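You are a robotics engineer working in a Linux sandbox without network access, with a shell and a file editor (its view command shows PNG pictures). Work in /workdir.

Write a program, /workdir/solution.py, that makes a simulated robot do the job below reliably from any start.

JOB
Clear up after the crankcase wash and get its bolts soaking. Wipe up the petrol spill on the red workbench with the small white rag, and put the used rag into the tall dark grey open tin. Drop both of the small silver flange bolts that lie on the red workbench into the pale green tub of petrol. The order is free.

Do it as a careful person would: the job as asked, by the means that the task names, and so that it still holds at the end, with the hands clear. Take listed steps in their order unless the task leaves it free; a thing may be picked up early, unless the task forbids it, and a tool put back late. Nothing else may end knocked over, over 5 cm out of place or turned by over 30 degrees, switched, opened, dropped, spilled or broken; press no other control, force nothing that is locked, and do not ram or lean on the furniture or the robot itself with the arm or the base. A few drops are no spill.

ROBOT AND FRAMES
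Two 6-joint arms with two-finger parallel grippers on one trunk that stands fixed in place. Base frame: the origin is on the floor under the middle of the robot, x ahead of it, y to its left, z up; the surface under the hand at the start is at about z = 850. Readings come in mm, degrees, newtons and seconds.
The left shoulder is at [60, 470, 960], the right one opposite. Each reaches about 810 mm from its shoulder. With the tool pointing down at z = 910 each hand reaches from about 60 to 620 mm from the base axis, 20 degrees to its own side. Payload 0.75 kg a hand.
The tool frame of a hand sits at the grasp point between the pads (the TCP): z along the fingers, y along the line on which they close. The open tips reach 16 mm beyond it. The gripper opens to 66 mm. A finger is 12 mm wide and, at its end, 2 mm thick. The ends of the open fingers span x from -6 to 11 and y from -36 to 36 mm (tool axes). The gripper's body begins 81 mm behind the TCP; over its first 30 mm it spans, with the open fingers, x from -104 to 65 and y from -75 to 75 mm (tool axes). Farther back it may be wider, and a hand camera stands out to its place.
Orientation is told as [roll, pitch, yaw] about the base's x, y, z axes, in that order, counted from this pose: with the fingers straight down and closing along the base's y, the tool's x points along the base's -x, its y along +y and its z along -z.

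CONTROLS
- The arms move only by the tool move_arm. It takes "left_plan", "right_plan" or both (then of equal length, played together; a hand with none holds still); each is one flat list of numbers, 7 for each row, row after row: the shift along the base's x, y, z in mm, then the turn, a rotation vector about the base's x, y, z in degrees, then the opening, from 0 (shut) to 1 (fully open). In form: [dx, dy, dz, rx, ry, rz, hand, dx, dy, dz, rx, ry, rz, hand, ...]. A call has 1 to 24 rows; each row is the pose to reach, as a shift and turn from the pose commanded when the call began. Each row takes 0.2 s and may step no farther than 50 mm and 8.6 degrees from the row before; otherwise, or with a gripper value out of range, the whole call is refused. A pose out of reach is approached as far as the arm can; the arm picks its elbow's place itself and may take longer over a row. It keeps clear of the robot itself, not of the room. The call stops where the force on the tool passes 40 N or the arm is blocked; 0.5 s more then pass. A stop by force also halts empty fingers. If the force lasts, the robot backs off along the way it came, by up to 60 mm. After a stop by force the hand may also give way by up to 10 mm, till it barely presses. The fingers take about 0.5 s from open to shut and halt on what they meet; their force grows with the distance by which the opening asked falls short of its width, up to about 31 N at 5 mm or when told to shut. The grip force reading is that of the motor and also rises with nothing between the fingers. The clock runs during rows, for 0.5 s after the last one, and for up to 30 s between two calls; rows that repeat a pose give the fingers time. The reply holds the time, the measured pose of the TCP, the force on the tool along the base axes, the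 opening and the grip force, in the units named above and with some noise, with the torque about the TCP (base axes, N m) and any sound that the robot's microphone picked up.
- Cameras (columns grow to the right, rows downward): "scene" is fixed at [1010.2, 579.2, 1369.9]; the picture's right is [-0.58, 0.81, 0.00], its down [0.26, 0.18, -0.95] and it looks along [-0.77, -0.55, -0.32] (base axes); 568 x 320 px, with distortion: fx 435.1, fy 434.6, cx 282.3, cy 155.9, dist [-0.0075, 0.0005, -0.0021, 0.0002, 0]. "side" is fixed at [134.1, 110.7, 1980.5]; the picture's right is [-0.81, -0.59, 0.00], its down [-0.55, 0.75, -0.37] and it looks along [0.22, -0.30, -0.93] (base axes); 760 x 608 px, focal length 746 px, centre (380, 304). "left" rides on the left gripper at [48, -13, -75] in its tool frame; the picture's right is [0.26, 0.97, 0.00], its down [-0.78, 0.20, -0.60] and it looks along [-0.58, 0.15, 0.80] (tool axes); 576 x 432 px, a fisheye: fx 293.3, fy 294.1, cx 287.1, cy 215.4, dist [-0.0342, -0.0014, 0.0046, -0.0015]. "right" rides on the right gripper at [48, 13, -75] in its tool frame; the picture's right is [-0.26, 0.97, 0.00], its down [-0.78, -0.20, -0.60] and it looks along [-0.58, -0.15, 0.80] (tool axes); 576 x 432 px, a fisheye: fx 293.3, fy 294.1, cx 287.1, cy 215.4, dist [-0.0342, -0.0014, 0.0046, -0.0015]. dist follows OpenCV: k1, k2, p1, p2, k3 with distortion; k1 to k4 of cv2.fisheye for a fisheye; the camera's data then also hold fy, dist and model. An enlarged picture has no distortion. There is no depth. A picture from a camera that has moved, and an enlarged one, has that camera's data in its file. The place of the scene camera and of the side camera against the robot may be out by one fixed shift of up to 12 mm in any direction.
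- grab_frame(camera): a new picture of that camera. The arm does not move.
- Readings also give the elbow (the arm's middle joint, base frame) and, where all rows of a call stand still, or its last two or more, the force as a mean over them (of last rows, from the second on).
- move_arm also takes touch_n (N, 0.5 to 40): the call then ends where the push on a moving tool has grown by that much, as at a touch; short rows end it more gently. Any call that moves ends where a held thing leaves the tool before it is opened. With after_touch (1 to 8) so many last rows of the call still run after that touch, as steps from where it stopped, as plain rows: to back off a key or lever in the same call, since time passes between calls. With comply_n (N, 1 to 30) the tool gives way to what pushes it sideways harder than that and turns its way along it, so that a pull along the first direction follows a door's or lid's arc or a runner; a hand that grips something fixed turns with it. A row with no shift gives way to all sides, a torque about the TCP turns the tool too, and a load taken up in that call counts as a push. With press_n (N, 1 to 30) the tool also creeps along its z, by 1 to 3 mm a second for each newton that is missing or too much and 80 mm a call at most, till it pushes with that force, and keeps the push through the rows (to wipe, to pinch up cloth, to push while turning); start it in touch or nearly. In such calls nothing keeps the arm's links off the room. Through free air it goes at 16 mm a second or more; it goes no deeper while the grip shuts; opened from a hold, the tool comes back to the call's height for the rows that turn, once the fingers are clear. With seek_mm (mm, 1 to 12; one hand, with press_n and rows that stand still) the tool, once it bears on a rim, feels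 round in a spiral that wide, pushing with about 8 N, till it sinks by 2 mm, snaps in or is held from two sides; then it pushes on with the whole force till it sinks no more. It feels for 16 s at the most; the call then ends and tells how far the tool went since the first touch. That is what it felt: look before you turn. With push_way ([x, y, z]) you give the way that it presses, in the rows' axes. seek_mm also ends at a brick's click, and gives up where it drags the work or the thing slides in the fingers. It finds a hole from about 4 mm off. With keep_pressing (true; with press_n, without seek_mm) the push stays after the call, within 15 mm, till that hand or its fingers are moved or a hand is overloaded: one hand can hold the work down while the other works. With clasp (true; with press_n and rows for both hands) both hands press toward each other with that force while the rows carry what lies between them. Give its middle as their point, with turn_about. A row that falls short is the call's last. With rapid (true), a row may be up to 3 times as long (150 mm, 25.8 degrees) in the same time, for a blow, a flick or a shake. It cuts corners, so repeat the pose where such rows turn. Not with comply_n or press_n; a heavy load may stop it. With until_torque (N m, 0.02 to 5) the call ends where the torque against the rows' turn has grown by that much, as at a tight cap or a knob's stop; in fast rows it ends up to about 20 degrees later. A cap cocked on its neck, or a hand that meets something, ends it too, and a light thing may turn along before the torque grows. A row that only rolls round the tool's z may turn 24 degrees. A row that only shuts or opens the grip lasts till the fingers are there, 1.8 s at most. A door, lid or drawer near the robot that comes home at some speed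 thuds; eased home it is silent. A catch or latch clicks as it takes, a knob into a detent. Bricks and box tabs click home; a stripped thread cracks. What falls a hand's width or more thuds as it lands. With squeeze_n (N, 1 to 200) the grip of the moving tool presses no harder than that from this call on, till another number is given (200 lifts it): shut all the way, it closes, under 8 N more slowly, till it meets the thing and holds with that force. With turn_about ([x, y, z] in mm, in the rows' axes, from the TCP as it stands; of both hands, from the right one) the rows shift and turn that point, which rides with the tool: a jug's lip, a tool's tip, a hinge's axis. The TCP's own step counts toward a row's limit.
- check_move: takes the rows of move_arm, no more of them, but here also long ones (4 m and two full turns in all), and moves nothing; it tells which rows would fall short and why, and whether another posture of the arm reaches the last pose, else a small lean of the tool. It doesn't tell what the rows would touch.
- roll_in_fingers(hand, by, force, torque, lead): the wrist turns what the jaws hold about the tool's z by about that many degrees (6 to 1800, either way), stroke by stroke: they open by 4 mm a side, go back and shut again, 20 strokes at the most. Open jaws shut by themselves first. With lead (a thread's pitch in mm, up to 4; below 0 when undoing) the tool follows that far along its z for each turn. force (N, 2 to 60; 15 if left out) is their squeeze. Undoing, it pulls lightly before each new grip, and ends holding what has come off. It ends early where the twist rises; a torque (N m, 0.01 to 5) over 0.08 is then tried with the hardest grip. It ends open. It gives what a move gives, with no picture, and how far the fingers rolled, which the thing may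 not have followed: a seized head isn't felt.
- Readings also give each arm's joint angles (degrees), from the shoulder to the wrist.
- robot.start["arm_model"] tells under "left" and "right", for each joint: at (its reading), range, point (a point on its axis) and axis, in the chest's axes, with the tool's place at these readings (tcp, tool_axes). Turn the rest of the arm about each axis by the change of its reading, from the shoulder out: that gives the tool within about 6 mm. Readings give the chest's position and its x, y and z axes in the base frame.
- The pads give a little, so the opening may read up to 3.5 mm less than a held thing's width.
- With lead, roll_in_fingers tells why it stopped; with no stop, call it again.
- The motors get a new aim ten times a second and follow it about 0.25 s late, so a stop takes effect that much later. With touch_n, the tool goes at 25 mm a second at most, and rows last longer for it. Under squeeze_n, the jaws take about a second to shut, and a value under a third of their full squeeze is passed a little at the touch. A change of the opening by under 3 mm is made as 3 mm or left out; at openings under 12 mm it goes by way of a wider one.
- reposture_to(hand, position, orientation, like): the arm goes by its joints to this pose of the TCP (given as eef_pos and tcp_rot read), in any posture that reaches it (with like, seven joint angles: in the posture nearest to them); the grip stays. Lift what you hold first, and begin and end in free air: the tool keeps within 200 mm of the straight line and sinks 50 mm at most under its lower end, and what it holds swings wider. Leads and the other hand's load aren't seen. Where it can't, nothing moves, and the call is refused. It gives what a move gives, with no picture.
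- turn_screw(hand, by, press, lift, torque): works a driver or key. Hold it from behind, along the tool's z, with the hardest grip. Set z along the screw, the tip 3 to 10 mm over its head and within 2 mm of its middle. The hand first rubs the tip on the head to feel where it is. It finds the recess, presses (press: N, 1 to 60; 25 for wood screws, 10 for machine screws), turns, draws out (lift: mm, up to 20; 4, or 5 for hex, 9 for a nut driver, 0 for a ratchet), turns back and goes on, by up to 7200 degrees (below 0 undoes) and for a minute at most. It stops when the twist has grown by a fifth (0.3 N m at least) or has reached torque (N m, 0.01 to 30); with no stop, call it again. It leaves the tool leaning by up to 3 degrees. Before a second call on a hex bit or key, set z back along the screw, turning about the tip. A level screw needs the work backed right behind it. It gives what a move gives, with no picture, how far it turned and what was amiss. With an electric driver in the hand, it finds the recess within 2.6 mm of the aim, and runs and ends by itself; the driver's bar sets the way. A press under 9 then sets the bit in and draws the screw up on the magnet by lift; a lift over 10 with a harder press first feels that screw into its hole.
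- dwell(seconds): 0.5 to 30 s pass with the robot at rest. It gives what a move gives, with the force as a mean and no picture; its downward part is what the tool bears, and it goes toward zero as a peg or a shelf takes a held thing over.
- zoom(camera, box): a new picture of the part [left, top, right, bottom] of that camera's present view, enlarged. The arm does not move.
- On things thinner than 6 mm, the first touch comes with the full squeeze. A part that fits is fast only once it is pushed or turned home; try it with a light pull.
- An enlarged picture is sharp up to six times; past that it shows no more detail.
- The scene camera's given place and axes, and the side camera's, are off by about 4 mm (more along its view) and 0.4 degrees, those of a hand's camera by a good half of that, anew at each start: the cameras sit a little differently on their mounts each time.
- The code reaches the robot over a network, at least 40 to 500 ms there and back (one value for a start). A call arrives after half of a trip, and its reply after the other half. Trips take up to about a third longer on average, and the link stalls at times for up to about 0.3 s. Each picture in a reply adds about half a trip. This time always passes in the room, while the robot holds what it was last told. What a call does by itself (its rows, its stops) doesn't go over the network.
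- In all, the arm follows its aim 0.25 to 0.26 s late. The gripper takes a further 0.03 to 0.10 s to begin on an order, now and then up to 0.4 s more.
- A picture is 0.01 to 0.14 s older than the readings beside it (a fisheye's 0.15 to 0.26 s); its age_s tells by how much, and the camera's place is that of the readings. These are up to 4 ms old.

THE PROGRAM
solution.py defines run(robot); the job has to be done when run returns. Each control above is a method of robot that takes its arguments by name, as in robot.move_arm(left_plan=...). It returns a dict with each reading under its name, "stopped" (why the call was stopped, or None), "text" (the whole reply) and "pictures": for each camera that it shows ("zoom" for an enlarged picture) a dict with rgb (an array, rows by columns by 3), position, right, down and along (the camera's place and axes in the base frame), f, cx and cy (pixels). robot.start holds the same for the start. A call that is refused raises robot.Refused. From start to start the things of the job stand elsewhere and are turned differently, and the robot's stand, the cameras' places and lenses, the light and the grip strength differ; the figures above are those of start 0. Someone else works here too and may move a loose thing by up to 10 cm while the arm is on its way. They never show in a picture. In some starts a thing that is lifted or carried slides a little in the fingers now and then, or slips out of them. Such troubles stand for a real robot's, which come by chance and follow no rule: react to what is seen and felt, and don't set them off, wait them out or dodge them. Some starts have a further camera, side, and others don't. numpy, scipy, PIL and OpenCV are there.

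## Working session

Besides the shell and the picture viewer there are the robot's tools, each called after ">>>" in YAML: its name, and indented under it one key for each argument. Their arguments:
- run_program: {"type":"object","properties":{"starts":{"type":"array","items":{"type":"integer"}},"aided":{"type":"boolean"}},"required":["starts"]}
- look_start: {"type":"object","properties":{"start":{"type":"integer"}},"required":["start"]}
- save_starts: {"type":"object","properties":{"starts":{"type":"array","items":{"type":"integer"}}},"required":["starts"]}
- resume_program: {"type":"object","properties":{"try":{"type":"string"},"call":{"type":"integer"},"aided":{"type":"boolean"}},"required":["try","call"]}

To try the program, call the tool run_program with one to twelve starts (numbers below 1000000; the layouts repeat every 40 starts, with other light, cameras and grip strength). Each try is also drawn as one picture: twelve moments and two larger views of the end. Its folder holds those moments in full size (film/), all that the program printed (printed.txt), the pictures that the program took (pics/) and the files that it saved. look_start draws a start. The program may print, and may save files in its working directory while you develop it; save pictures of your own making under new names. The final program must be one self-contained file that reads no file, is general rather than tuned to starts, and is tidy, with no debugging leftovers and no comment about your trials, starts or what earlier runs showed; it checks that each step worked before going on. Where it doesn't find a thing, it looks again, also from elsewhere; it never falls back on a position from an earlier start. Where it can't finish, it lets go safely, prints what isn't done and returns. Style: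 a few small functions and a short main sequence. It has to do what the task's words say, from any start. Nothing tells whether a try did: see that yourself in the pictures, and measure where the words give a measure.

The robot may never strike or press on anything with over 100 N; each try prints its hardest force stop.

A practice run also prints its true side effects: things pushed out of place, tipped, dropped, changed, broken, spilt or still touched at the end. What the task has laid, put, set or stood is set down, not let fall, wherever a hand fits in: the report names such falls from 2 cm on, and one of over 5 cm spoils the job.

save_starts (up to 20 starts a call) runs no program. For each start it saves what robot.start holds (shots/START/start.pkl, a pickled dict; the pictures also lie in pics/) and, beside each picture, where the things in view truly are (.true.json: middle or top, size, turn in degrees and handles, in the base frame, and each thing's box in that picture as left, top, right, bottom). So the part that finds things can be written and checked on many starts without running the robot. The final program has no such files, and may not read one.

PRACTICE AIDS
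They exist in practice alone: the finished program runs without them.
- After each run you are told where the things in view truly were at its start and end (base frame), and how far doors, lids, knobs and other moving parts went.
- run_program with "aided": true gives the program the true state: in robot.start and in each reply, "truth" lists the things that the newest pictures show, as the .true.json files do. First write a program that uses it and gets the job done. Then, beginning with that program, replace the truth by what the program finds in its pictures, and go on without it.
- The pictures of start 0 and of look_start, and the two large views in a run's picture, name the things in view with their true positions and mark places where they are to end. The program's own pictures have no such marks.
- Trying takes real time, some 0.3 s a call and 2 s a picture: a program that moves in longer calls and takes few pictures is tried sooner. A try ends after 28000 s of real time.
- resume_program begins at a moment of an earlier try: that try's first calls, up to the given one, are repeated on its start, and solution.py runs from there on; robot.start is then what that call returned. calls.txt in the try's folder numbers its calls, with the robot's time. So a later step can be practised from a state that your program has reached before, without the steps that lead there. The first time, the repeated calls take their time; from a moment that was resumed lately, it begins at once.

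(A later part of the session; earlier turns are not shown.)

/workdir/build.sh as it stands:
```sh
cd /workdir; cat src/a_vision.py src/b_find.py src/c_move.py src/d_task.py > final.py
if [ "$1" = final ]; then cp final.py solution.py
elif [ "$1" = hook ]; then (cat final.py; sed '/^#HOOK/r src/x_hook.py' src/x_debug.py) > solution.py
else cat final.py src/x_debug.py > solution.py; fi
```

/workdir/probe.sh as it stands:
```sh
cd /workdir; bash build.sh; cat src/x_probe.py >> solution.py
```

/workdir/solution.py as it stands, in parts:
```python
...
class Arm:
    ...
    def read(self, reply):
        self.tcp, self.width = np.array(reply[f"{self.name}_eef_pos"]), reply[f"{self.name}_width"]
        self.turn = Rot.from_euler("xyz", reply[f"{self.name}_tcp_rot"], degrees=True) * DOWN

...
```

```bash
cd /workdir; cp -r src src_v17; bash probe.sh; python3 -c "import ast;ast.parse(open('solution.py').read())"; cat src/x_debug.py | head -80; ls runs | tail -5
```

```text
# ---- development logging (not part of the final program)
import pickle, time, traceback
TXT=open('log.txt','w'); PICS=[]; STATE={}; T0=time.time()
def say(*a): print(*a,file=TXT,flush=True)
def rnd(x,n=0): return np.round(np.array(x,float),n).tolist() if n else np.round(np.array(x,float)).astype(int).tolist()
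class Spy:
    def __init__(s,r): s.r=r;s.start=r.start;s.Refused=r.Refused;s.last=None;s.truth={};s.n=0
    def __getattr__(s,k):
        def f(**kw):
            o=getattr(s.r,k)(**kw);s.last=o;s.n+=1
            if k=='move_arm':
                s.move=o
                if 'sound' in o['text'].lower() or 'heard' in o['text'].lower(): say('      SOUND',[l for l in o['text'].split('\n') if 'sound' in l.lower() or 'heard' in l.lower()])
            for t in o.get('truth',[]) or []:
                c=np.array(t['centre'])
                if t['name'] in s.truth and np.linalg.norm(c-s.truth[t['name']])>8 and c[2]<(865 if 'bolt' in t['name'] else 855 if 'rag' in t['name'] else 2000): say('      TRUTH moved',t['name'],rnd(s.truth[t['name']]),rnd(c))
                s.truth[t['name']]=c
            return o
        return f
def wrap(owner,name,after):
    g=getattr(owner,name) if not isinstance(owner,dict) else owner[name]
    def f(*a,**k):
        try: r=g(*a,**k)
        except Upset as e:
            after(e,*a,**k);raise
        after(r,*a,**k);return r
    if isinstance(owner,dict): owner[name]=f
    else: setattr(owner,name,f)
def _follow(r,arm,poses,**k):
    o=arm.robot.move;p=arm.pose
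    say(f"{arm.robot.n} t{o['t']:.0f}/{time.time()-T0:.0f} {arm.name[0]} {len(poses)} at",rnd(p),'err',rnd(p-poses[-1]),'F',rnd(o[arm.name+'_force']),'w',arm.width,o[arm.name+'_finger_force'],'P' if 'press_n' in k else '',r or '')
def _look(v,arm,**k):
    pic=dict(arm.robot.last['pictures'][arm.name]);PICS.append(dict(pic=pic,error=v.error,clear=np.packbits(v.clear),pose=arm.pose,hand=arm.name,load=arm.load,truth=arm.robot.last.get('truth')));v.id=len(PICS)-1
    say(f'   look {v.id}',v.fitted,rnd(v.error,1),'true',rnd(arm.pose,1))
def _update(r,b,views):
    say('   SURVEY',[v.id for v in views],'tin',b.tin.centre,'tub',b.tub.centre,'rag',None if b.rag is None else (rnd(b.rag.mean(0)),len(b.rag)*4),'spill',None if b.spill is None else (rnd(b.spill.mean(0)),len(b.spill)*4),'front',b.front)
    for v in views: PICS[v.id]['error']=v.error
    STATE.setdefault('surveys',[]).append([v.id for v in views]);STATE['bench']={k:v for k,v in b.__dict__.items() if k in('joint','spill','others','front')}
wrap(Arm,'follow',_follow);wrap(Arm,'look',_look);wrap(Bench,'update',_update)
wrap(Bench,'find_bolts',lambda r,*a:say('   bolts',[(rnd(b[0],1),round(b[1]),round(float(b[2]),2)) for b in r]))
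wrap(Bench,'still_wet',lambda r,*a:say('   wet',len(r[0]),round(r[1],2),rnd(r[0].mean(0)) if len(r[0]) else ''))
wrap(Container,'likeness',lambda r,c,*a:say('   like',c.name,round(float(r.max()),2)))
wrap(Container,'find',lambda r,c,*a,**k:say('   find',c.name,r,c.centre))
for _n in('survey','take_bolt','take_rag','pinch','rub','deliver','set_down'):
    wrap(globals(),_n,lambda r,*a,_n=_n,**k:say('== END',_n,r if isinstance(r,(Upset,bool)) else ''))
#HOOK
_run=run
def run(robot):
    t=time.time()
    try: _run(Spy(robot))
    except Exception: say(traceback.format_exc());print(traceback.format_exc()[-600:])
    finally:
        for p in PICS:
            if p['pic']['rgb'].ndim==3: p['pic']['rgb']=cv2.imencode('.png',p['pic']['rgb'])[1]
        pickle.dump(dict(pics=PICS,**STATE),open('log.pkl','wb'));say('real',round(time.time()-t),'cpu',round(time.process_time()))
027_start636002
027_start747009
027_start858034
027_start969036
028_start181025
```

>>> run_program:
  starts: [181025,740025,504816,123451,22,27]
  aided: true

```text
start 181025: the program ran to its end; ended at 163 s after 95 calls; force stops 0; side effects: none; picture: runs/029_start181025/film.png
truly, at the start (base frame, mm): white rag middle [640.0, -119.0, 850.0], its own corners [[701.0, -163.0, 851.0], [677.0, -82.0, 850.0], [598.0, -85.0, 850.0], [579.0, -141.0, 850.0]], 100% lying open; waste petrol tin middle [452.0, -301.0, 925.0], turned 24.0 degrees; short flange bolt middle [350.0, -163.0, 857.0], turned 38.0 degrees; pale green tub middle [433.0, 58.0, 893.0], turned -44.0 degrees; medium flange bolt middle [295.0, -183.0, 856.0], turned -39.0 degrees; lid middle [570.0, 470.0, 1065.0], turned 90.0 degrees; motor oil bottle middle [570.0, 470.0, 961.0], turned 90.0 degrees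; air valve middle [512.0, -501.0, 976.0], turned to 0.0 degrees (shut 0.0, open 90.0); measuring jug middle [580.0, 310.0, 922.0], turned -70.0 degrees
truly, at the end (base frame, mm): white rag middle [640.0, -119.0, 850.0], its own corners [[701.0, -163.0, 851.0], [677.0, -82.0, 850.0], [598.0, -85.0, 850.0], [579.0, -141.0, 850.0]], 100% lying open; waste petrol tin middle [452.0, -301.0, 925.0], turned 24.0 degrees; short flange bolt middle [436.0, 76.0, 860.0], turned 33.0 degrees; pale green tub middle [434.0, 59.0, 893.0], turned -44.0 degrees; medium flange bolt middle [446.0, 44.0, 857.0], turned 37.0 degrees; air valve middle [512.0, -501.0, 976.0], turned to 0.0 degrees (shut 0.0, open 90.0); lid middle [570.0, 470.0, 1065.0], turned 90.0 degrees; motor oil bottle middle [570.0, 470.0, 961.0], turned 90.0 degrees; measuring jug middle [580.0, 310.0, 922.0], turned -70.0 degrees; degreaser spray trigger middle [570.0, 123.0, 1075.0], turned to -0.0 degrees (shut 0.0, open 20.0)
truly, parts that move: air valve turns from 0 (shut) to 90 (open) degrees: 0 at the start, 0 to 0 on the way, 0 at the end; degreaser spray trigger turns from 0 (shut) to 20 (open) degrees: -0 at the start, -0 to -0 on the way, -0 at the end
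Not done: the spill is not wiped up; the rag is not in the tin.

start 740025: the program ran to its end; ended at 161 s after 94 calls; force stops 0; side effects: none; picture: runs/029_start740025/film.png
truly, at the start (base frame, mm): white rag middle [640.0, -119.0, 850.0], its own corners [[701.0, -162.0, 851.0], [677.0, -82.0, 850.0], [598.0, -85.0, 850.0], [580.0, -140.0, 850.0]], 100% lying open; waste petrol tin middle [452.0, -301.0, 925.0], turned 24.0 degrees; short flange bolt middle [350.0, -163.0, 857.0], turned 38.0 degrees; pale green tub middle [433.0, 58.0, 893.0], turned -44.0 degrees; medium flange bolt middle [295.0, -183.0, 856.0], turned -39.0 degrees; lid middle [570.0, 470.0, 1065.0], turned 90.0 degrees; motor oil bottle middle [570.0, 470.0, 961.0], turned 90.0 degrees; measuring jug middle [580.0, 310.0, 922.0], turned -70.0 degrees; air valve middle [512.0, -501.0, 976.0], turned to 0.0 degrees (shut 0.0, open 90.0)
truly, at the end (base frame, mm): white rag middle [640.0, -119.0, 850.0], its own corners [[701.0, -162.0, 851.0], [677.0, -82.0, 850.0], [598.0, -85.0, 850.0], [580.0, -140.0, 850.0]], 100% lying open; waste petrol tin middle [452.0, -301.0, 925.0], turned 24.0 degrees; short flange bolt middle [456.0, 54.0, 858.0], turned 88.0 degrees; pale green tub middle [433.0, 59.0, 893.0], turned -44.0 degrees; medium flange bolt middle [437.0, 70.0, 857.0], turned -78.0 degrees; air valve middle [512.0, -501.0, 976.0], turned to 0.0 degrees (shut 0.0, open 90.0); lid middle [570.0, 470.0, 1065.0], turned 90.0 degrees; motor oil bottle middle [570.0, 470.0, 961.0], turned 90.0 degrees; measuring jug middle [580.0, 310.0, 922.0], turned -70.0 degrees; degreaser spray trigger middle [570.0, 124.0, 1075.0], turned to -0.0 degrees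 (shut 0.0, open 20.0)
truly, parts that move: air valve turns from 0 (shut) to 90 (open) degrees: 0 at the start, 0 to 0 on the way, 0 at the end; degreaser spray trigger turns from 0 (shut) to 20 (open) degrees: -0 at the start, -0 to -0 on the way, -0 at the end
Not done: the spill is not wiped up; the rag is not in the tin.

start 504816: the program ran to its end; ended at 159 s after 93 calls; force stops 0; side effects: none; picture: runs/029_start504816/film.png
truly, at the start (base frame, mm): white rag middle [640.0, -169.0, 850.0], its own corners [[701.0, -213.0, 851.0], [677.0, -132.0, 850.0], [598.0, -135.0, 850.0], [579.0, -191.0, 850.0]], 100% lying open; waste petrol tin middle [437.0, -442.0, 925.0], turned 110.0 degrees; short flange bolt middle [342.0, 24.0, 857.0], turned -29.0 degrees; pale green tub middle [450.0, 50.0, 893.0], turned 151.0 degrees; medium flange bolt middle [288.0, -67.0, 856.0], turned -161.0 degrees; lid middle [570.0, 420.0, 1065.0], turned 90.0 degrees; motor oil bottle middle [570.0, 420.0, 961.0], turned 90.0 degrees; degreaser spray trigger middle [570.0, 73.0, 1075.0], turned to -0.0 degrees (shut 0.0, open 20.0); measuring jug middle [580.0, 260.0, 922.0], turned -70.0 degrees
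truly, at the end (base frame, mm): white rag middle [640.0, -169.0, 850.0], its own corners [[701.0, -213.0, 851.0], [677.0, -132.0, 850.0], [598.0, -135.0, 850.0], [579.0, -191.0, 850.0]], 100% lying open; waste petrol tin middle [437.0, -442.0, 925.0], turned 110.0 degrees; short flange bolt middle [443.0, 69.0, 857.0], turned 69.0 degrees; pale green tub middle [450.0, 50.0, 893.0], turned 151.0 degrees; medium flange bolt middle [454.0, 49.0, 858.0], turned -129.0 degrees; air valve middle [512.0, -551.0, 976.0], turned to 0.0 degrees (shut 0.0, open 90.0); lid middle [570.0, 420.0, 1065.0], turned 90.0 degrees; motor oil bottle middle [570.0, 420.0, 961.0], turned 90.0 degrees; measuring jug middle [580.0, 260.0, 922.0], turned -70.0 degrees
truly, parts that move: degreaser spray trigger turns from 0 (shut) to 20 (open) degrees: -0 at the start, -0 to -0 on the way, -0 at the end; air valve turns from 0 (shut) to 90 (open) degrees: 0 at the start, 0 to 0 on the way, 0 at the end
Not done: the spill is not wiped up; the rag is not in the tin.

start 123451: the program ran to its end; ended at 196 s after 93 calls; force stops 0; side effects: none; picture: runs/029_start123451/film.png
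truly, at the start (base frame, mm): white rag middle [640.0, -69.0, 850.0], its own corners [[701.0, -113.0, 851.0], [677.0, -32.0, 850.0], [598.0, -35.0, 850.0], [579.0, -91.0, 850.0]], 100% lying open; waste petrol tin middle [409.0, -308.0, 925.0], turned 145.0 degrees; short flange bolt middle [307.0, -92.0, 857.0], turned -153.0 degrees; pale green tub middle [334.0, 167.0, 893.0], turned 72.0 degrees; medium flange bolt middle [290.0, 56.0, 856.0], turned -68.0 degrees; lid middle [570.0, 520.0, 1065.0], turned 90.0 degrees; motor oil bottle middle [570.0, 520.0, 961.0], turned 90.0 degrees; air valve middle [512.0, -451.0, 976.0], turned to 0.0 degrees (shut 0.0, open 90.0); measuring jug middle [580.0, 360.0, 922.0], turned -70.0 degrees; degreaser spray trigger middle [570.0, 173.0, 1075.0], turned to -0.0 degrees (shut 0.0, open 20.0); degreaser spray middle [570.0, 210.0, 985.0], turned 90.0 degrees
truly, at the end (base frame, mm): white rag middle [640.0, -69.0, 850.0], its own corners [[701.0, -113.0, 851.0], [677.0, -32.0, 850.0], [598.0, -35.0, 850.0], [579.0, -91.0, 850.0]], 100% lying open; waste petrol tin middle [409.0, -308.0, 925.0], turned 145.0 degrees; short flange bolt middle [320.0, 174.0, 858.0], turned -144.0 degrees; pale green tub middle [334.0, 167.0, 893.0], turned 72.0 degrees; medium flange bolt middle [311.0, 150.0, 860.0], turned -56.0 degrees; air valve middle [512.0, -451.0, 976.0], turned to 0.0 degrees (shut 0.0, open 90.0); lid middle [570.0, 520.0, 1065.0], turned 90.0 degrees; motor oil bottle middle [570.0, 520.0, 961.0], turned 90.0 degrees; measuring jug middle [580.0, 360.0, 922.0], turned -70.0 degrees; degreaser spray trigger middle [570.0, 173.0, 1075.0], turned to -0.0 degrees (shut 0.0, open 20.0); degreaser spray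 middle [570.0, 210.0, 985.0], turned 90.0 degrees
truly, parts that move: air valve turns from 0 (shut) to 90 (open) degrees: 0 at the start, 0 to 0 on the way, 0 at the end; degreaser spray trigger turns from 0 (shut) to 20 (open) degrees: -0 at the start, -0 to -0 on the way, -0 at the end
Not done: the spill is not wiped up; the rag is not in the tin.

start 22: the program ran to its end; ended at 193 s after 94 calls; force stops 0; side effects: none; picture: runs/029_start22/film.png
truly, at the start (base frame, mm): white rag middle [690.0, -169.0, 850.0], its own corners [[751.0, -212.0, 851.0], [727.0, -132.0, 850.0], [648.0, -135.0, 850.0], [630.0, -190.0, 850.0]], 100% lying open; waste petrol tin middle [535.0, -341.0, 925.0], turned -83.0 degrees; short flange bolt middle [339.0, -186.0, 857.0], turned -137.0 degrees; pale green tub middle [391.0, 33.0, 893.0], turned -54.0 degrees; medium flange bolt middle [438.0, -113.0, 856.0], turned -163.0 degrees; lid middle [620.0, 420.0, 1065.0], turned 90.0 degrees; motor oil bottle middle [620.0, 420.0, 961.0], turned 90.0 degrees; air valve middle [562.0, -551.0, 976.0], turned to 0.0 degrees (shut 0.0, open 90.0)
truly, at the end (base frame, mm): white rag middle [690.0, -169.0, 850.0], its own corners [[751.0, -212.0, 851.0], [727.0, -132.0, 850.0], [648.0, -135.0, 850.0], [630.0, -190.0, 850.0]], 100% lying open; waste petrol tin middle [535.0, -341.0, 925.0], turned -83.0 degrees; short flange bolt middle [406.0, 36.0, 857.0], turned 151.0 degrees; pale green tub middle [391.0, 33.0, 893.0], turned -54.0 degrees; medium flange bolt middle [381.0, 40.0, 858.0], turned -100.0 degrees; air valve middle [562.0, -551.0, 976.0], turned to 0.0 degrees (shut 0.0, open 90.0); lid middle [620.0, 420.0, 1065.0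], turned 90.0 degrees; motor oil bottle middle [620.0, 420.0, 961.0], turned 90.0 degrees
truly, parts that move: air valve turns from 0 (shut) to 90 (open) degrees: 0 at the start, 0 to 0 on the way, 0 at the end; degreaser spray trigger turns from 0 (shut) to 20 (open) degrees: -0 at the start, -0 to -0 on the way, -0 at the end
Not done: the spill is not wiped up; the rag is not in the tin.

start 27: the program ran to its end; ended at 305 s after 156 calls; force stops 0; side effects: none; picture: runs/029_start27/film.png
truly, at the start (base frame, mm): white rag middle [640.0, -69.0, 850.0], its own corners [[701.0, -113.0, 851.0], [677.0, -32.0, 850.0], [598.0, -35.0, 850.0], [579.0, -91.0, 850.0]], 100% lying open; waste petrol tin middle [445.0, -312.0, 925.0], turned -12.0 degrees; short flange bolt middle [329.0, -11.0, 857.0], turned 65.0 degrees; pale green tub middle [368.0, 188.0, 893.0], turned 134.0 degrees; medium flange bolt middle [315.0, -163.0, 856.0], turned 28.0 degrees; lid middle [570.0, 520.0, 1065.0], turned 90.0 degrees; motor oil bottle middle [570.0, 520.0, 961.0], turned 90.0 degrees; air valve middle [512.0, -451.0, 976.0], turned to 0.0 degrees (shut 0.0, open 90.0); measuring jug middle [580.0, 360.0, 922.0], turned -70.0 degrees; degreaser spray middle [570.0, 210.0, 985.0], turned 90.0 degrees
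truly, at the end (base frame, mm): white rag middle [640.0, -69.0, 850.0], its own corners [[701.0, -113.0, 851.0], [677.0, -32.0, 850.0], [598.0, -35.0, 850.0], [579.0, -91.0, 850.0]], 100% lying open; waste petrol tin middle [445.0, -312.0, 925.0], turned -12.0 degrees; short flange bolt middle [346.0, 177.0, 857.0], turned 116.0 degrees; pale green tub middle [368.0, 189.0, 893.0], turned 134.0 degrees; medium flange bolt middle [361.0, 201.0, 858.0], turned 172.0 degrees; air valve middle [512.0, -451.0, 976.0], turned to 0.0 degrees (shut 0.0, open 90.0); lid middle [570.0, 520.0, 1065.0], turned 90.0 degrees; motor oil bottle middle [570.0, 520.0, 961.0], turned 90.0 degrees; measuring jug middle [580.0, 360.0, 922.0], turned -70.0 degrees; degreaser spray middle [570.0, 210.0, 985.0], turned 90.0 degrees
truly, parts that move: air valve turns from 0 (shut) to 90 (open) degrees: 0 at the start, 0 to 0 on the way, 0 at the end; degreaser spray trigger turns from 0 (shut) to 20 (open) degrees: -0 at the start, -0 to -0 on the way, -0 at the end
Looking again: the tub is out of this arm's reach.
Not done: the spill is not wiped up; the rag is not in the tin.
```

```bash
cd /workdir; for s in 181025 504816; do echo "#### $s"; grep -A7 "plan" runs/029_start$s/log.txt | cut -c1-260 | head -60; done; echo; echo "### 27"; grep -n "END\|plan\|SURVEY" runs/029_start27/log.txt | cut -c1-200; grep -l "out of this arm" runs/*/printed.txt
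```

```text
#### 181025
      plan [[432, 58, 979, -18, -31, 60]] strain [1]
61 t110/172 r 1 at [434, 60, 989, -18, -32, 60] err [2, 3, 10, 0, -1, 0] F [5, 4, 8] w 4.3 21.7  
   look 14 True [-6.0, 1.3, 4.2, 3.1, 0.4, -0.9] true [429.1, 58.4, 994.3, -16.9, -33.1, 60.2]
   like tub 0.68
   find tub True [434.  59.]
      plan [[432, 59, 994, -17, -32, 60], [434, 59, 994, -18, -31, 60]] strain [1, 2]
63 t112/176 r 2 at [433, 57, 989, -18, -31, 60] err [-1, -2, -5, 0, 1, 0] F [-17, -24, -8] w 4.3 21.9  
      plan [[434, 59, 979, -18, -31, 60]] strain [1]
64 t113/177 r 1 at [435, 60, 986, -18, -31, 60] err [1, 1, 7, 0, 0, 0] F [4, 4, 8] w 4.3 21.8  
      plan [[434, 59, 957, -18, -31, 60]] strain [0]
65 t114/178 r 1 at [433, 58, 957, -18, -31, 60] err [-1, -1, 0, 0, 0, 0] F [3, 6, 8] w 4.3 22.4  
      plan [[434, 59, 935, -18, -31, 60]] strain [4]
66 t116/180 r 1 at [434, 60, 935, -18, -31, 60] err [0, 1, 0, 0, 0, 0] F [3, 6, 7] w 4.3 22.2  
      plan [[434, 60, 935, -18, -31, 60]] strain [5]
      TRUTH moved short flange bolt [434, 59, 939] [436, 74, 860]
67 t118/183 r 1 at [434, 59, 933, -18, -31, 60] err [0, -1, -2, 0, 0, 0] F [4, 4, 6] w 26.3 0.1  
      plan [[434, 59, 979, -18, -31, 60]] strain [1]
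68 t119/184 r 1 at [434, 59, 962, -17, -30, 60] err [0, 0, -17, 1, 1, 0] F [-11, -16, -8] w 26.3 0.0  
== END deliver 
70 t125/189 r 2 at [301, -184, 971, 0, 3, -37] err [3, 1, 9, 0, 3, 1] F [11, 15, 0] w 65.9 0.0  
71 t126/190 r 1 at [298, -189, 934, 0, 1, -38] err [-1, -4, 4, 0, 1, 0] F [11, 13, 2] w 65.9 0.1  
   look 15 True [-1.7, 2.0, 4.0, 2.5, -1.1, -1.3] true [302.1, -187.5, 929.1, -1.7, 1.4, -38.2]
   bolts [([298.9, -185.6], 143, 0.55)]
73 t128/193 r 2 at [298, -185, 928, 0, 0, -38] err [-1, 1, -1, 0, 0, 0] F [8, 12, 1] w 65.9 0.2  
--
      plan [[434, 59, 979, -18, -31, 60]] strain [1]
83 t145/213 r 1 at [435, 61, 966, -17, -31, 61] err [1, 2, -13, 1, 0, 1] F [14, 18, 6] w 4.2 22.2  
   look 17 True [-5.7, 1.6, 4.1, 3.1, 0.4, -0.9] true [430.9, 59.5, 970.3, -15.8, -31.6, 61.0]
   like tub 0.61
   find tub True [434.  59.]
      plan [[431, 59, 979, -16, -32, 61]] strain [1]
85 t146/216 r 1 at [430, 59, 972, -16, -31, 61] err [-1, -1, -7, 0, 0, 0] F [-6, -12, -10] w 4.2 22.8  
      plan [[432, 59, 979, -17, -31, 61], [434, 59, 979, -18, -31, 60]] strain [1, 1]
86 t148/217 r 2 at [434, 59, 974, -18, -31, 60] err [0, 0, -5, 0, 1, 0] F [4, 3, -4] w 4.2 22.1  
      plan [[434, 59, 979, -18, -31, 60]] strain [1]
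87 t149/219 r 1 at [434, 59, 975, -18, -31, 60] err [0, 0, -4, 0, 0, 0] F [2, 1, -6] w 4.2 22.2  
      plan [[434, 59, 957, -18, -31, 60]] strain [0]
88 t150/220 r 1 at [434, 60, 965, -19, -32, 60] err [0, 1, 8, -1, -1, 0] F [19, 27, 2] w 4.2 22.1  
      plan [[434, 59, 935, -18, -31, 60]] strain [4]
89 t151/222 r 1 at [433, 59, 944, -19, -32, 60] err [-1, 0, 9, -1, -1, 0] F [14, 18, 2] w 4.2 22.3  
      plan [[433, 59, 944, -19, -32, 60]] strain [0]
      TRUTH moved medium flange bolt [431, 56, 946] [446, 44, 857]
90 t153/224 r 1 at [432, 58, 943, -18, -32, 60] err [0, -1, -1, 0, 0, 0] F [11, 17, 2] w 26.2 0.1  
      plan [[434, 59, 979, -18, -31, 60]] strain [1]
91 t154/226 r 1 at [435, 60, 982, -18, -31, 60] err [1, 1, 3, 0, 0, 0] F [-11, -16, -7] w 26.2 0.1  
== END deliver 
92 t156/227 r 1 at [407, 22, 1130, -18, -30, 60] err [5, 7, -10, 1, 1, 0] F [-3, -4, -12] w 26.2 0.0  
94 t162/232 r 2 at [302, -475, 1163, -2, 0, 1] err [2, -5, 23, -2, 0, 1] F [4, 0, -5] w 26.2 0.1  
95 t163/233 r 1 at [300, -472, 1143, 0, 0, 0] err [0, -2, 3, 0, 0, 0] F [14, -1, 12] w 26.2 0.1  
real 233 cpu 35
#### 504816
      plan [[452, 48, 979, -18, -31, 60]] strain [1]
60 t106/176 r 1 at [454, 48, 986, -18, -32, 60] err [2, -1, 7, 0, -1, 0] F [3, 3, 8] w 4.2 22.0  
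   look 14 True [-2.3, -4.0, 1.4, 1.9, -2.0, 1.8] true [454.9, 41.6, 989.8, -19.9, -31.5, 60.5]
   like tub 0.68
   find tub True [452.   48.5]
      plan [[453, 45, 990, -19, -31, 60], [452, 48, 990, -18, -31, 60]] strain [1, 2]
62 t108/180 r 2 at [451, 47, 983, -18, -30, 60] err [-1, -2, -7, 0, 1, 0] F [-18, -23, -6] w 4.2 21.4  
      plan [[452, 48, 979, -18, -31, 60]] strain [1]
63 t109/181 r 1 at [451, 50, 983, -18, -32, 60] err [-1, 2, 4, 0, 0, 0] F [1, 2, 5] w 4.2 22.1  
      plan [[452, 48, 957, -18, -31, 60]] strain [1]
64 t110/182 r 1 at [452, 48, 959, -18, -31, 60] err [0, 0, 2, 0, 0, 0] F [3, 5, 6] w 4.2 21.7  
      plan [[452, 48, 935, -18, -31, 60]] strain [4]
65 t111/183 r 1 at [453, 48, 933, -18, -31, 60] err [1, 0, -2, 0, 0, 0] F [4, 6, 6] w 4.2 22.2  
      plan [[453, 48, 933, -18, -31, 60]] strain [6]
      TRUTH moved medium flange bolt [451, 47, 936] [454, 49, 858]
66 t114/186 r 1 at [452, 48, 932, -18, -31, 60] err [0, 0, 0, 0, 0, 0] F [-10, -11, -3] w 26.2 0.0  
      plan [[452, 48, 979, -18, -31, 60]] strain [1]
67 t115/188 r 1 at [453, 48, 964, -17, -30, 60] err [1, 0, -15, 1, 1, 0] F [-11, -14, -7] w 26.2 0.1  
== END deliver 
68 t117/190 r 1 at [417, 3, 1139, -17, -30, 60] err [5, 6, -1, 0, 0, 0] F [-7, -9, -12] w 26.2 0.0  
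70 t122/195 r 2 at [299, -474, 1156, -1, 0, 1] err [-1, -4, 16, -1, 0, 1] F [4, 0, -3] w 26.2 0.1  
71 t124/195 r 1 at [299, -471, 1142, 0, 0, 0] err [-1, -1, 2, 0, 0, 0] F [12, 0, 10] w 26.2 0.0  
72 t127/198 l 2 at [294, 103, 1141, -8, -2, -30] err [-4, 0, 0, 0, 0, 0] F [-10, 20, -18] w 66.0 0.1  
73 t129/200 l 1 at [342, 26, 929, -7, -3, -31] err [-2, 4, -1, 0, 0, -1] F [-11, 20, -3] w 66.0 0.0  
--
      plan [[452, 48, 979, -6, 10, -60]] strain [3]
84 t145/221 l 1 at [455, 49, 983, -6, 11, -60] err [3, 1, 4, 0, 1, 0] F [4, -3, 7] w 4.2 22.3  
   look 17 True [1.8, 1.9, 0.3, -3.6, 0.6, 0.9] true [458.2, 49.8, 985.8, -6.8, 11.5, -60.5]
   like tub 0.64
   find tub True [453.5  47. ]
      plan [[456, 48, 986, -6, 11, -60], [454, 47, 986, -6, 10, -60]] strain [4, 4]
86 t147/224 l 2 at [453, 47, 981, -6, 10, -60] err [0, 0, -5, 0, -1, 0] F [-21, 24, -10] w 4.2 21.6  
      plan [[454, 47, 957, -6, 10, -60]] strain [3]
87 t148/226 l 1 at [452, 46, 945, -5, 10, -60] err [-2, -1, -12, 1, -1, 0] F [16, -18, 4] w 4.2 22.4  
      plan [[454, 47, 935, -6, 10, -60], [454, 47, 925, -6, 10, -60], [454, 47, 915, -6, 10, -60]] strain [2, 5, 9]
88 t149/228 l 3 at [452, 47, 909, -6, 10, -60] err [-1, 0, -6, 0, -1, 0] F [18, -21, 2] w 4.2 22.3  
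      plan [[452, 47, 909, -6, 10, -60]] strain [14]
      TRUTH moved short flange bolt [447, 46, 913] [443, 69, 857]
89 t151/230 l 1 at [452, 47, 909, -6, 10, -60] err [0, 0, 0, 0, 0, 0] F [18, -20, 2] w 26.2 0.0  
      plan [[454, 47, 925, -6, 10, -60], [454, 47, 935, -6, 10, -60], [454, 47, 979, -6, 10, -60]] strain [5, 2, 4]
90 t153/232 l 3 at [454, 48, 984, -6, 11, -60] err [1, 1, 5, 0, 0, 0] F [-9, 8, -9] w 26.2 0.1  
== END deliver 
91 t155/233 l 1 at [394, 111, 1139, -6, 10, -60] err [8, -7, -1, 0, 0, 0] F [0, 1, -9] w 26.2 0.1  
92 t158/236 l 2 at [299, 474, 1158, -2, -1, 0] err [-1, 4, 18, -2, -1, 0] F [11, -3, 9] w 26.2 0.0  
93 t159/237 l 1 at [297, 473, 1141, 0, 0, 0] err [-3, 3, 1, 0, 0, 0] F [9, 2, 9] w 26.2 0.1  
real 237 cpu 37

### 27
54:   SURVEY [0, 1, 2, 3, 4, 5, 6, 7, 8, 9, 10, 11] tin [ 438.5 -310. ] tub [368.  189.5] rag ([638, -73], 6404) spill ([434, -95], 6576) front 234.0
55:== END survey 
68:== END pinch 
69:== END take_bolt 
79:== END set_down 
80:== END deliver the tub is out of this arm's reach
137:   SURVEY [15, 16, 17, 18, 19, 20, 21, 22, 23, 24, 25, 26] tin [ 438.5 -310. ] tub [368.  189.5] rag ([639, -73], 9940) spill ([434, -95], 6576) front 234.0
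138:== END survey 
151:== END pinch 
152:== END take_bolt 
155:      plan [[368, 190, 979, 0, 0, -30]] strain [0]
160:      plan [[370, 190, 957, 0, 0, -30]] strain [0]
162:      plan [[370, 190, 935, 0, 0, -30], [370, 190, 925, 0, 0, -30], [370, 190, 915, 0, 0, -30]] strain [0, 1, 5]
164:      plan [[369, 190, 924, -1, 1, -30]] strain [3]
167:      plan [[370, 190, 925, 0, 0, -30], [370, 190, 935, 0, 0, -30], [370, 190, 979, 0, 0, -30]] strain [1, 0, 0]
169:== END deliver 
182:== END pinch 
183:== END take_bolt 
186:      plan [[370, 190, 979, 0, 0, -30]] strain [0]
191:      plan [[368, 190, 957, 0, 0, -30]] strain [0]
193:      plan [[368, 190, 935, 0, 0, -30], [368, 190, 925, 0, 0, -30], [368, 190, 915, 0, 0, -30]] strain [0, 1, 5]
195:      plan [[369, 189, 924, -1, 1, -30]] strain [2]
199:      plan [[368, 190, 925, 0, 0, -30], [368, 190, 935, 0, 0, -30], [368, 190, 979, 0, 0, -30]] strain [1, 0, 0]
201:== END deliver 
runs/010_start11/printed.txt
runs/011_start10/printed.txt
runs/012_start50/printed.txt
runs/013_start90/printed.txt
runs/017_start27/printed.txt
runs/017_start28/printed.txt
runs/018_start28/printed.txt
runs/019_start28/printed.txt
runs/019_start67/printed.txt
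runs/019_start68/printed.txt
runs/020_start67/printed.txt
runs/023_start377228/printed.txt
runs/026_start660028/printed.txt
runs/026_start960027/printed.txt
runs/027_start414028/printed.txt
runs/027_start525027/printed.txt
runs/029_start27/printed.txt
```

```bash
cd /workdir; bash build.sh final; cp solution.py solution_030.py; awk 'length>120' solution.py | wc -l; grep -n "open(\|pickle\|truth\|imwrite" solution.py; python3 -m pyflakes solution.py 2>&1 | head
```

```text
0
python3.13: No module named pyflakes
```

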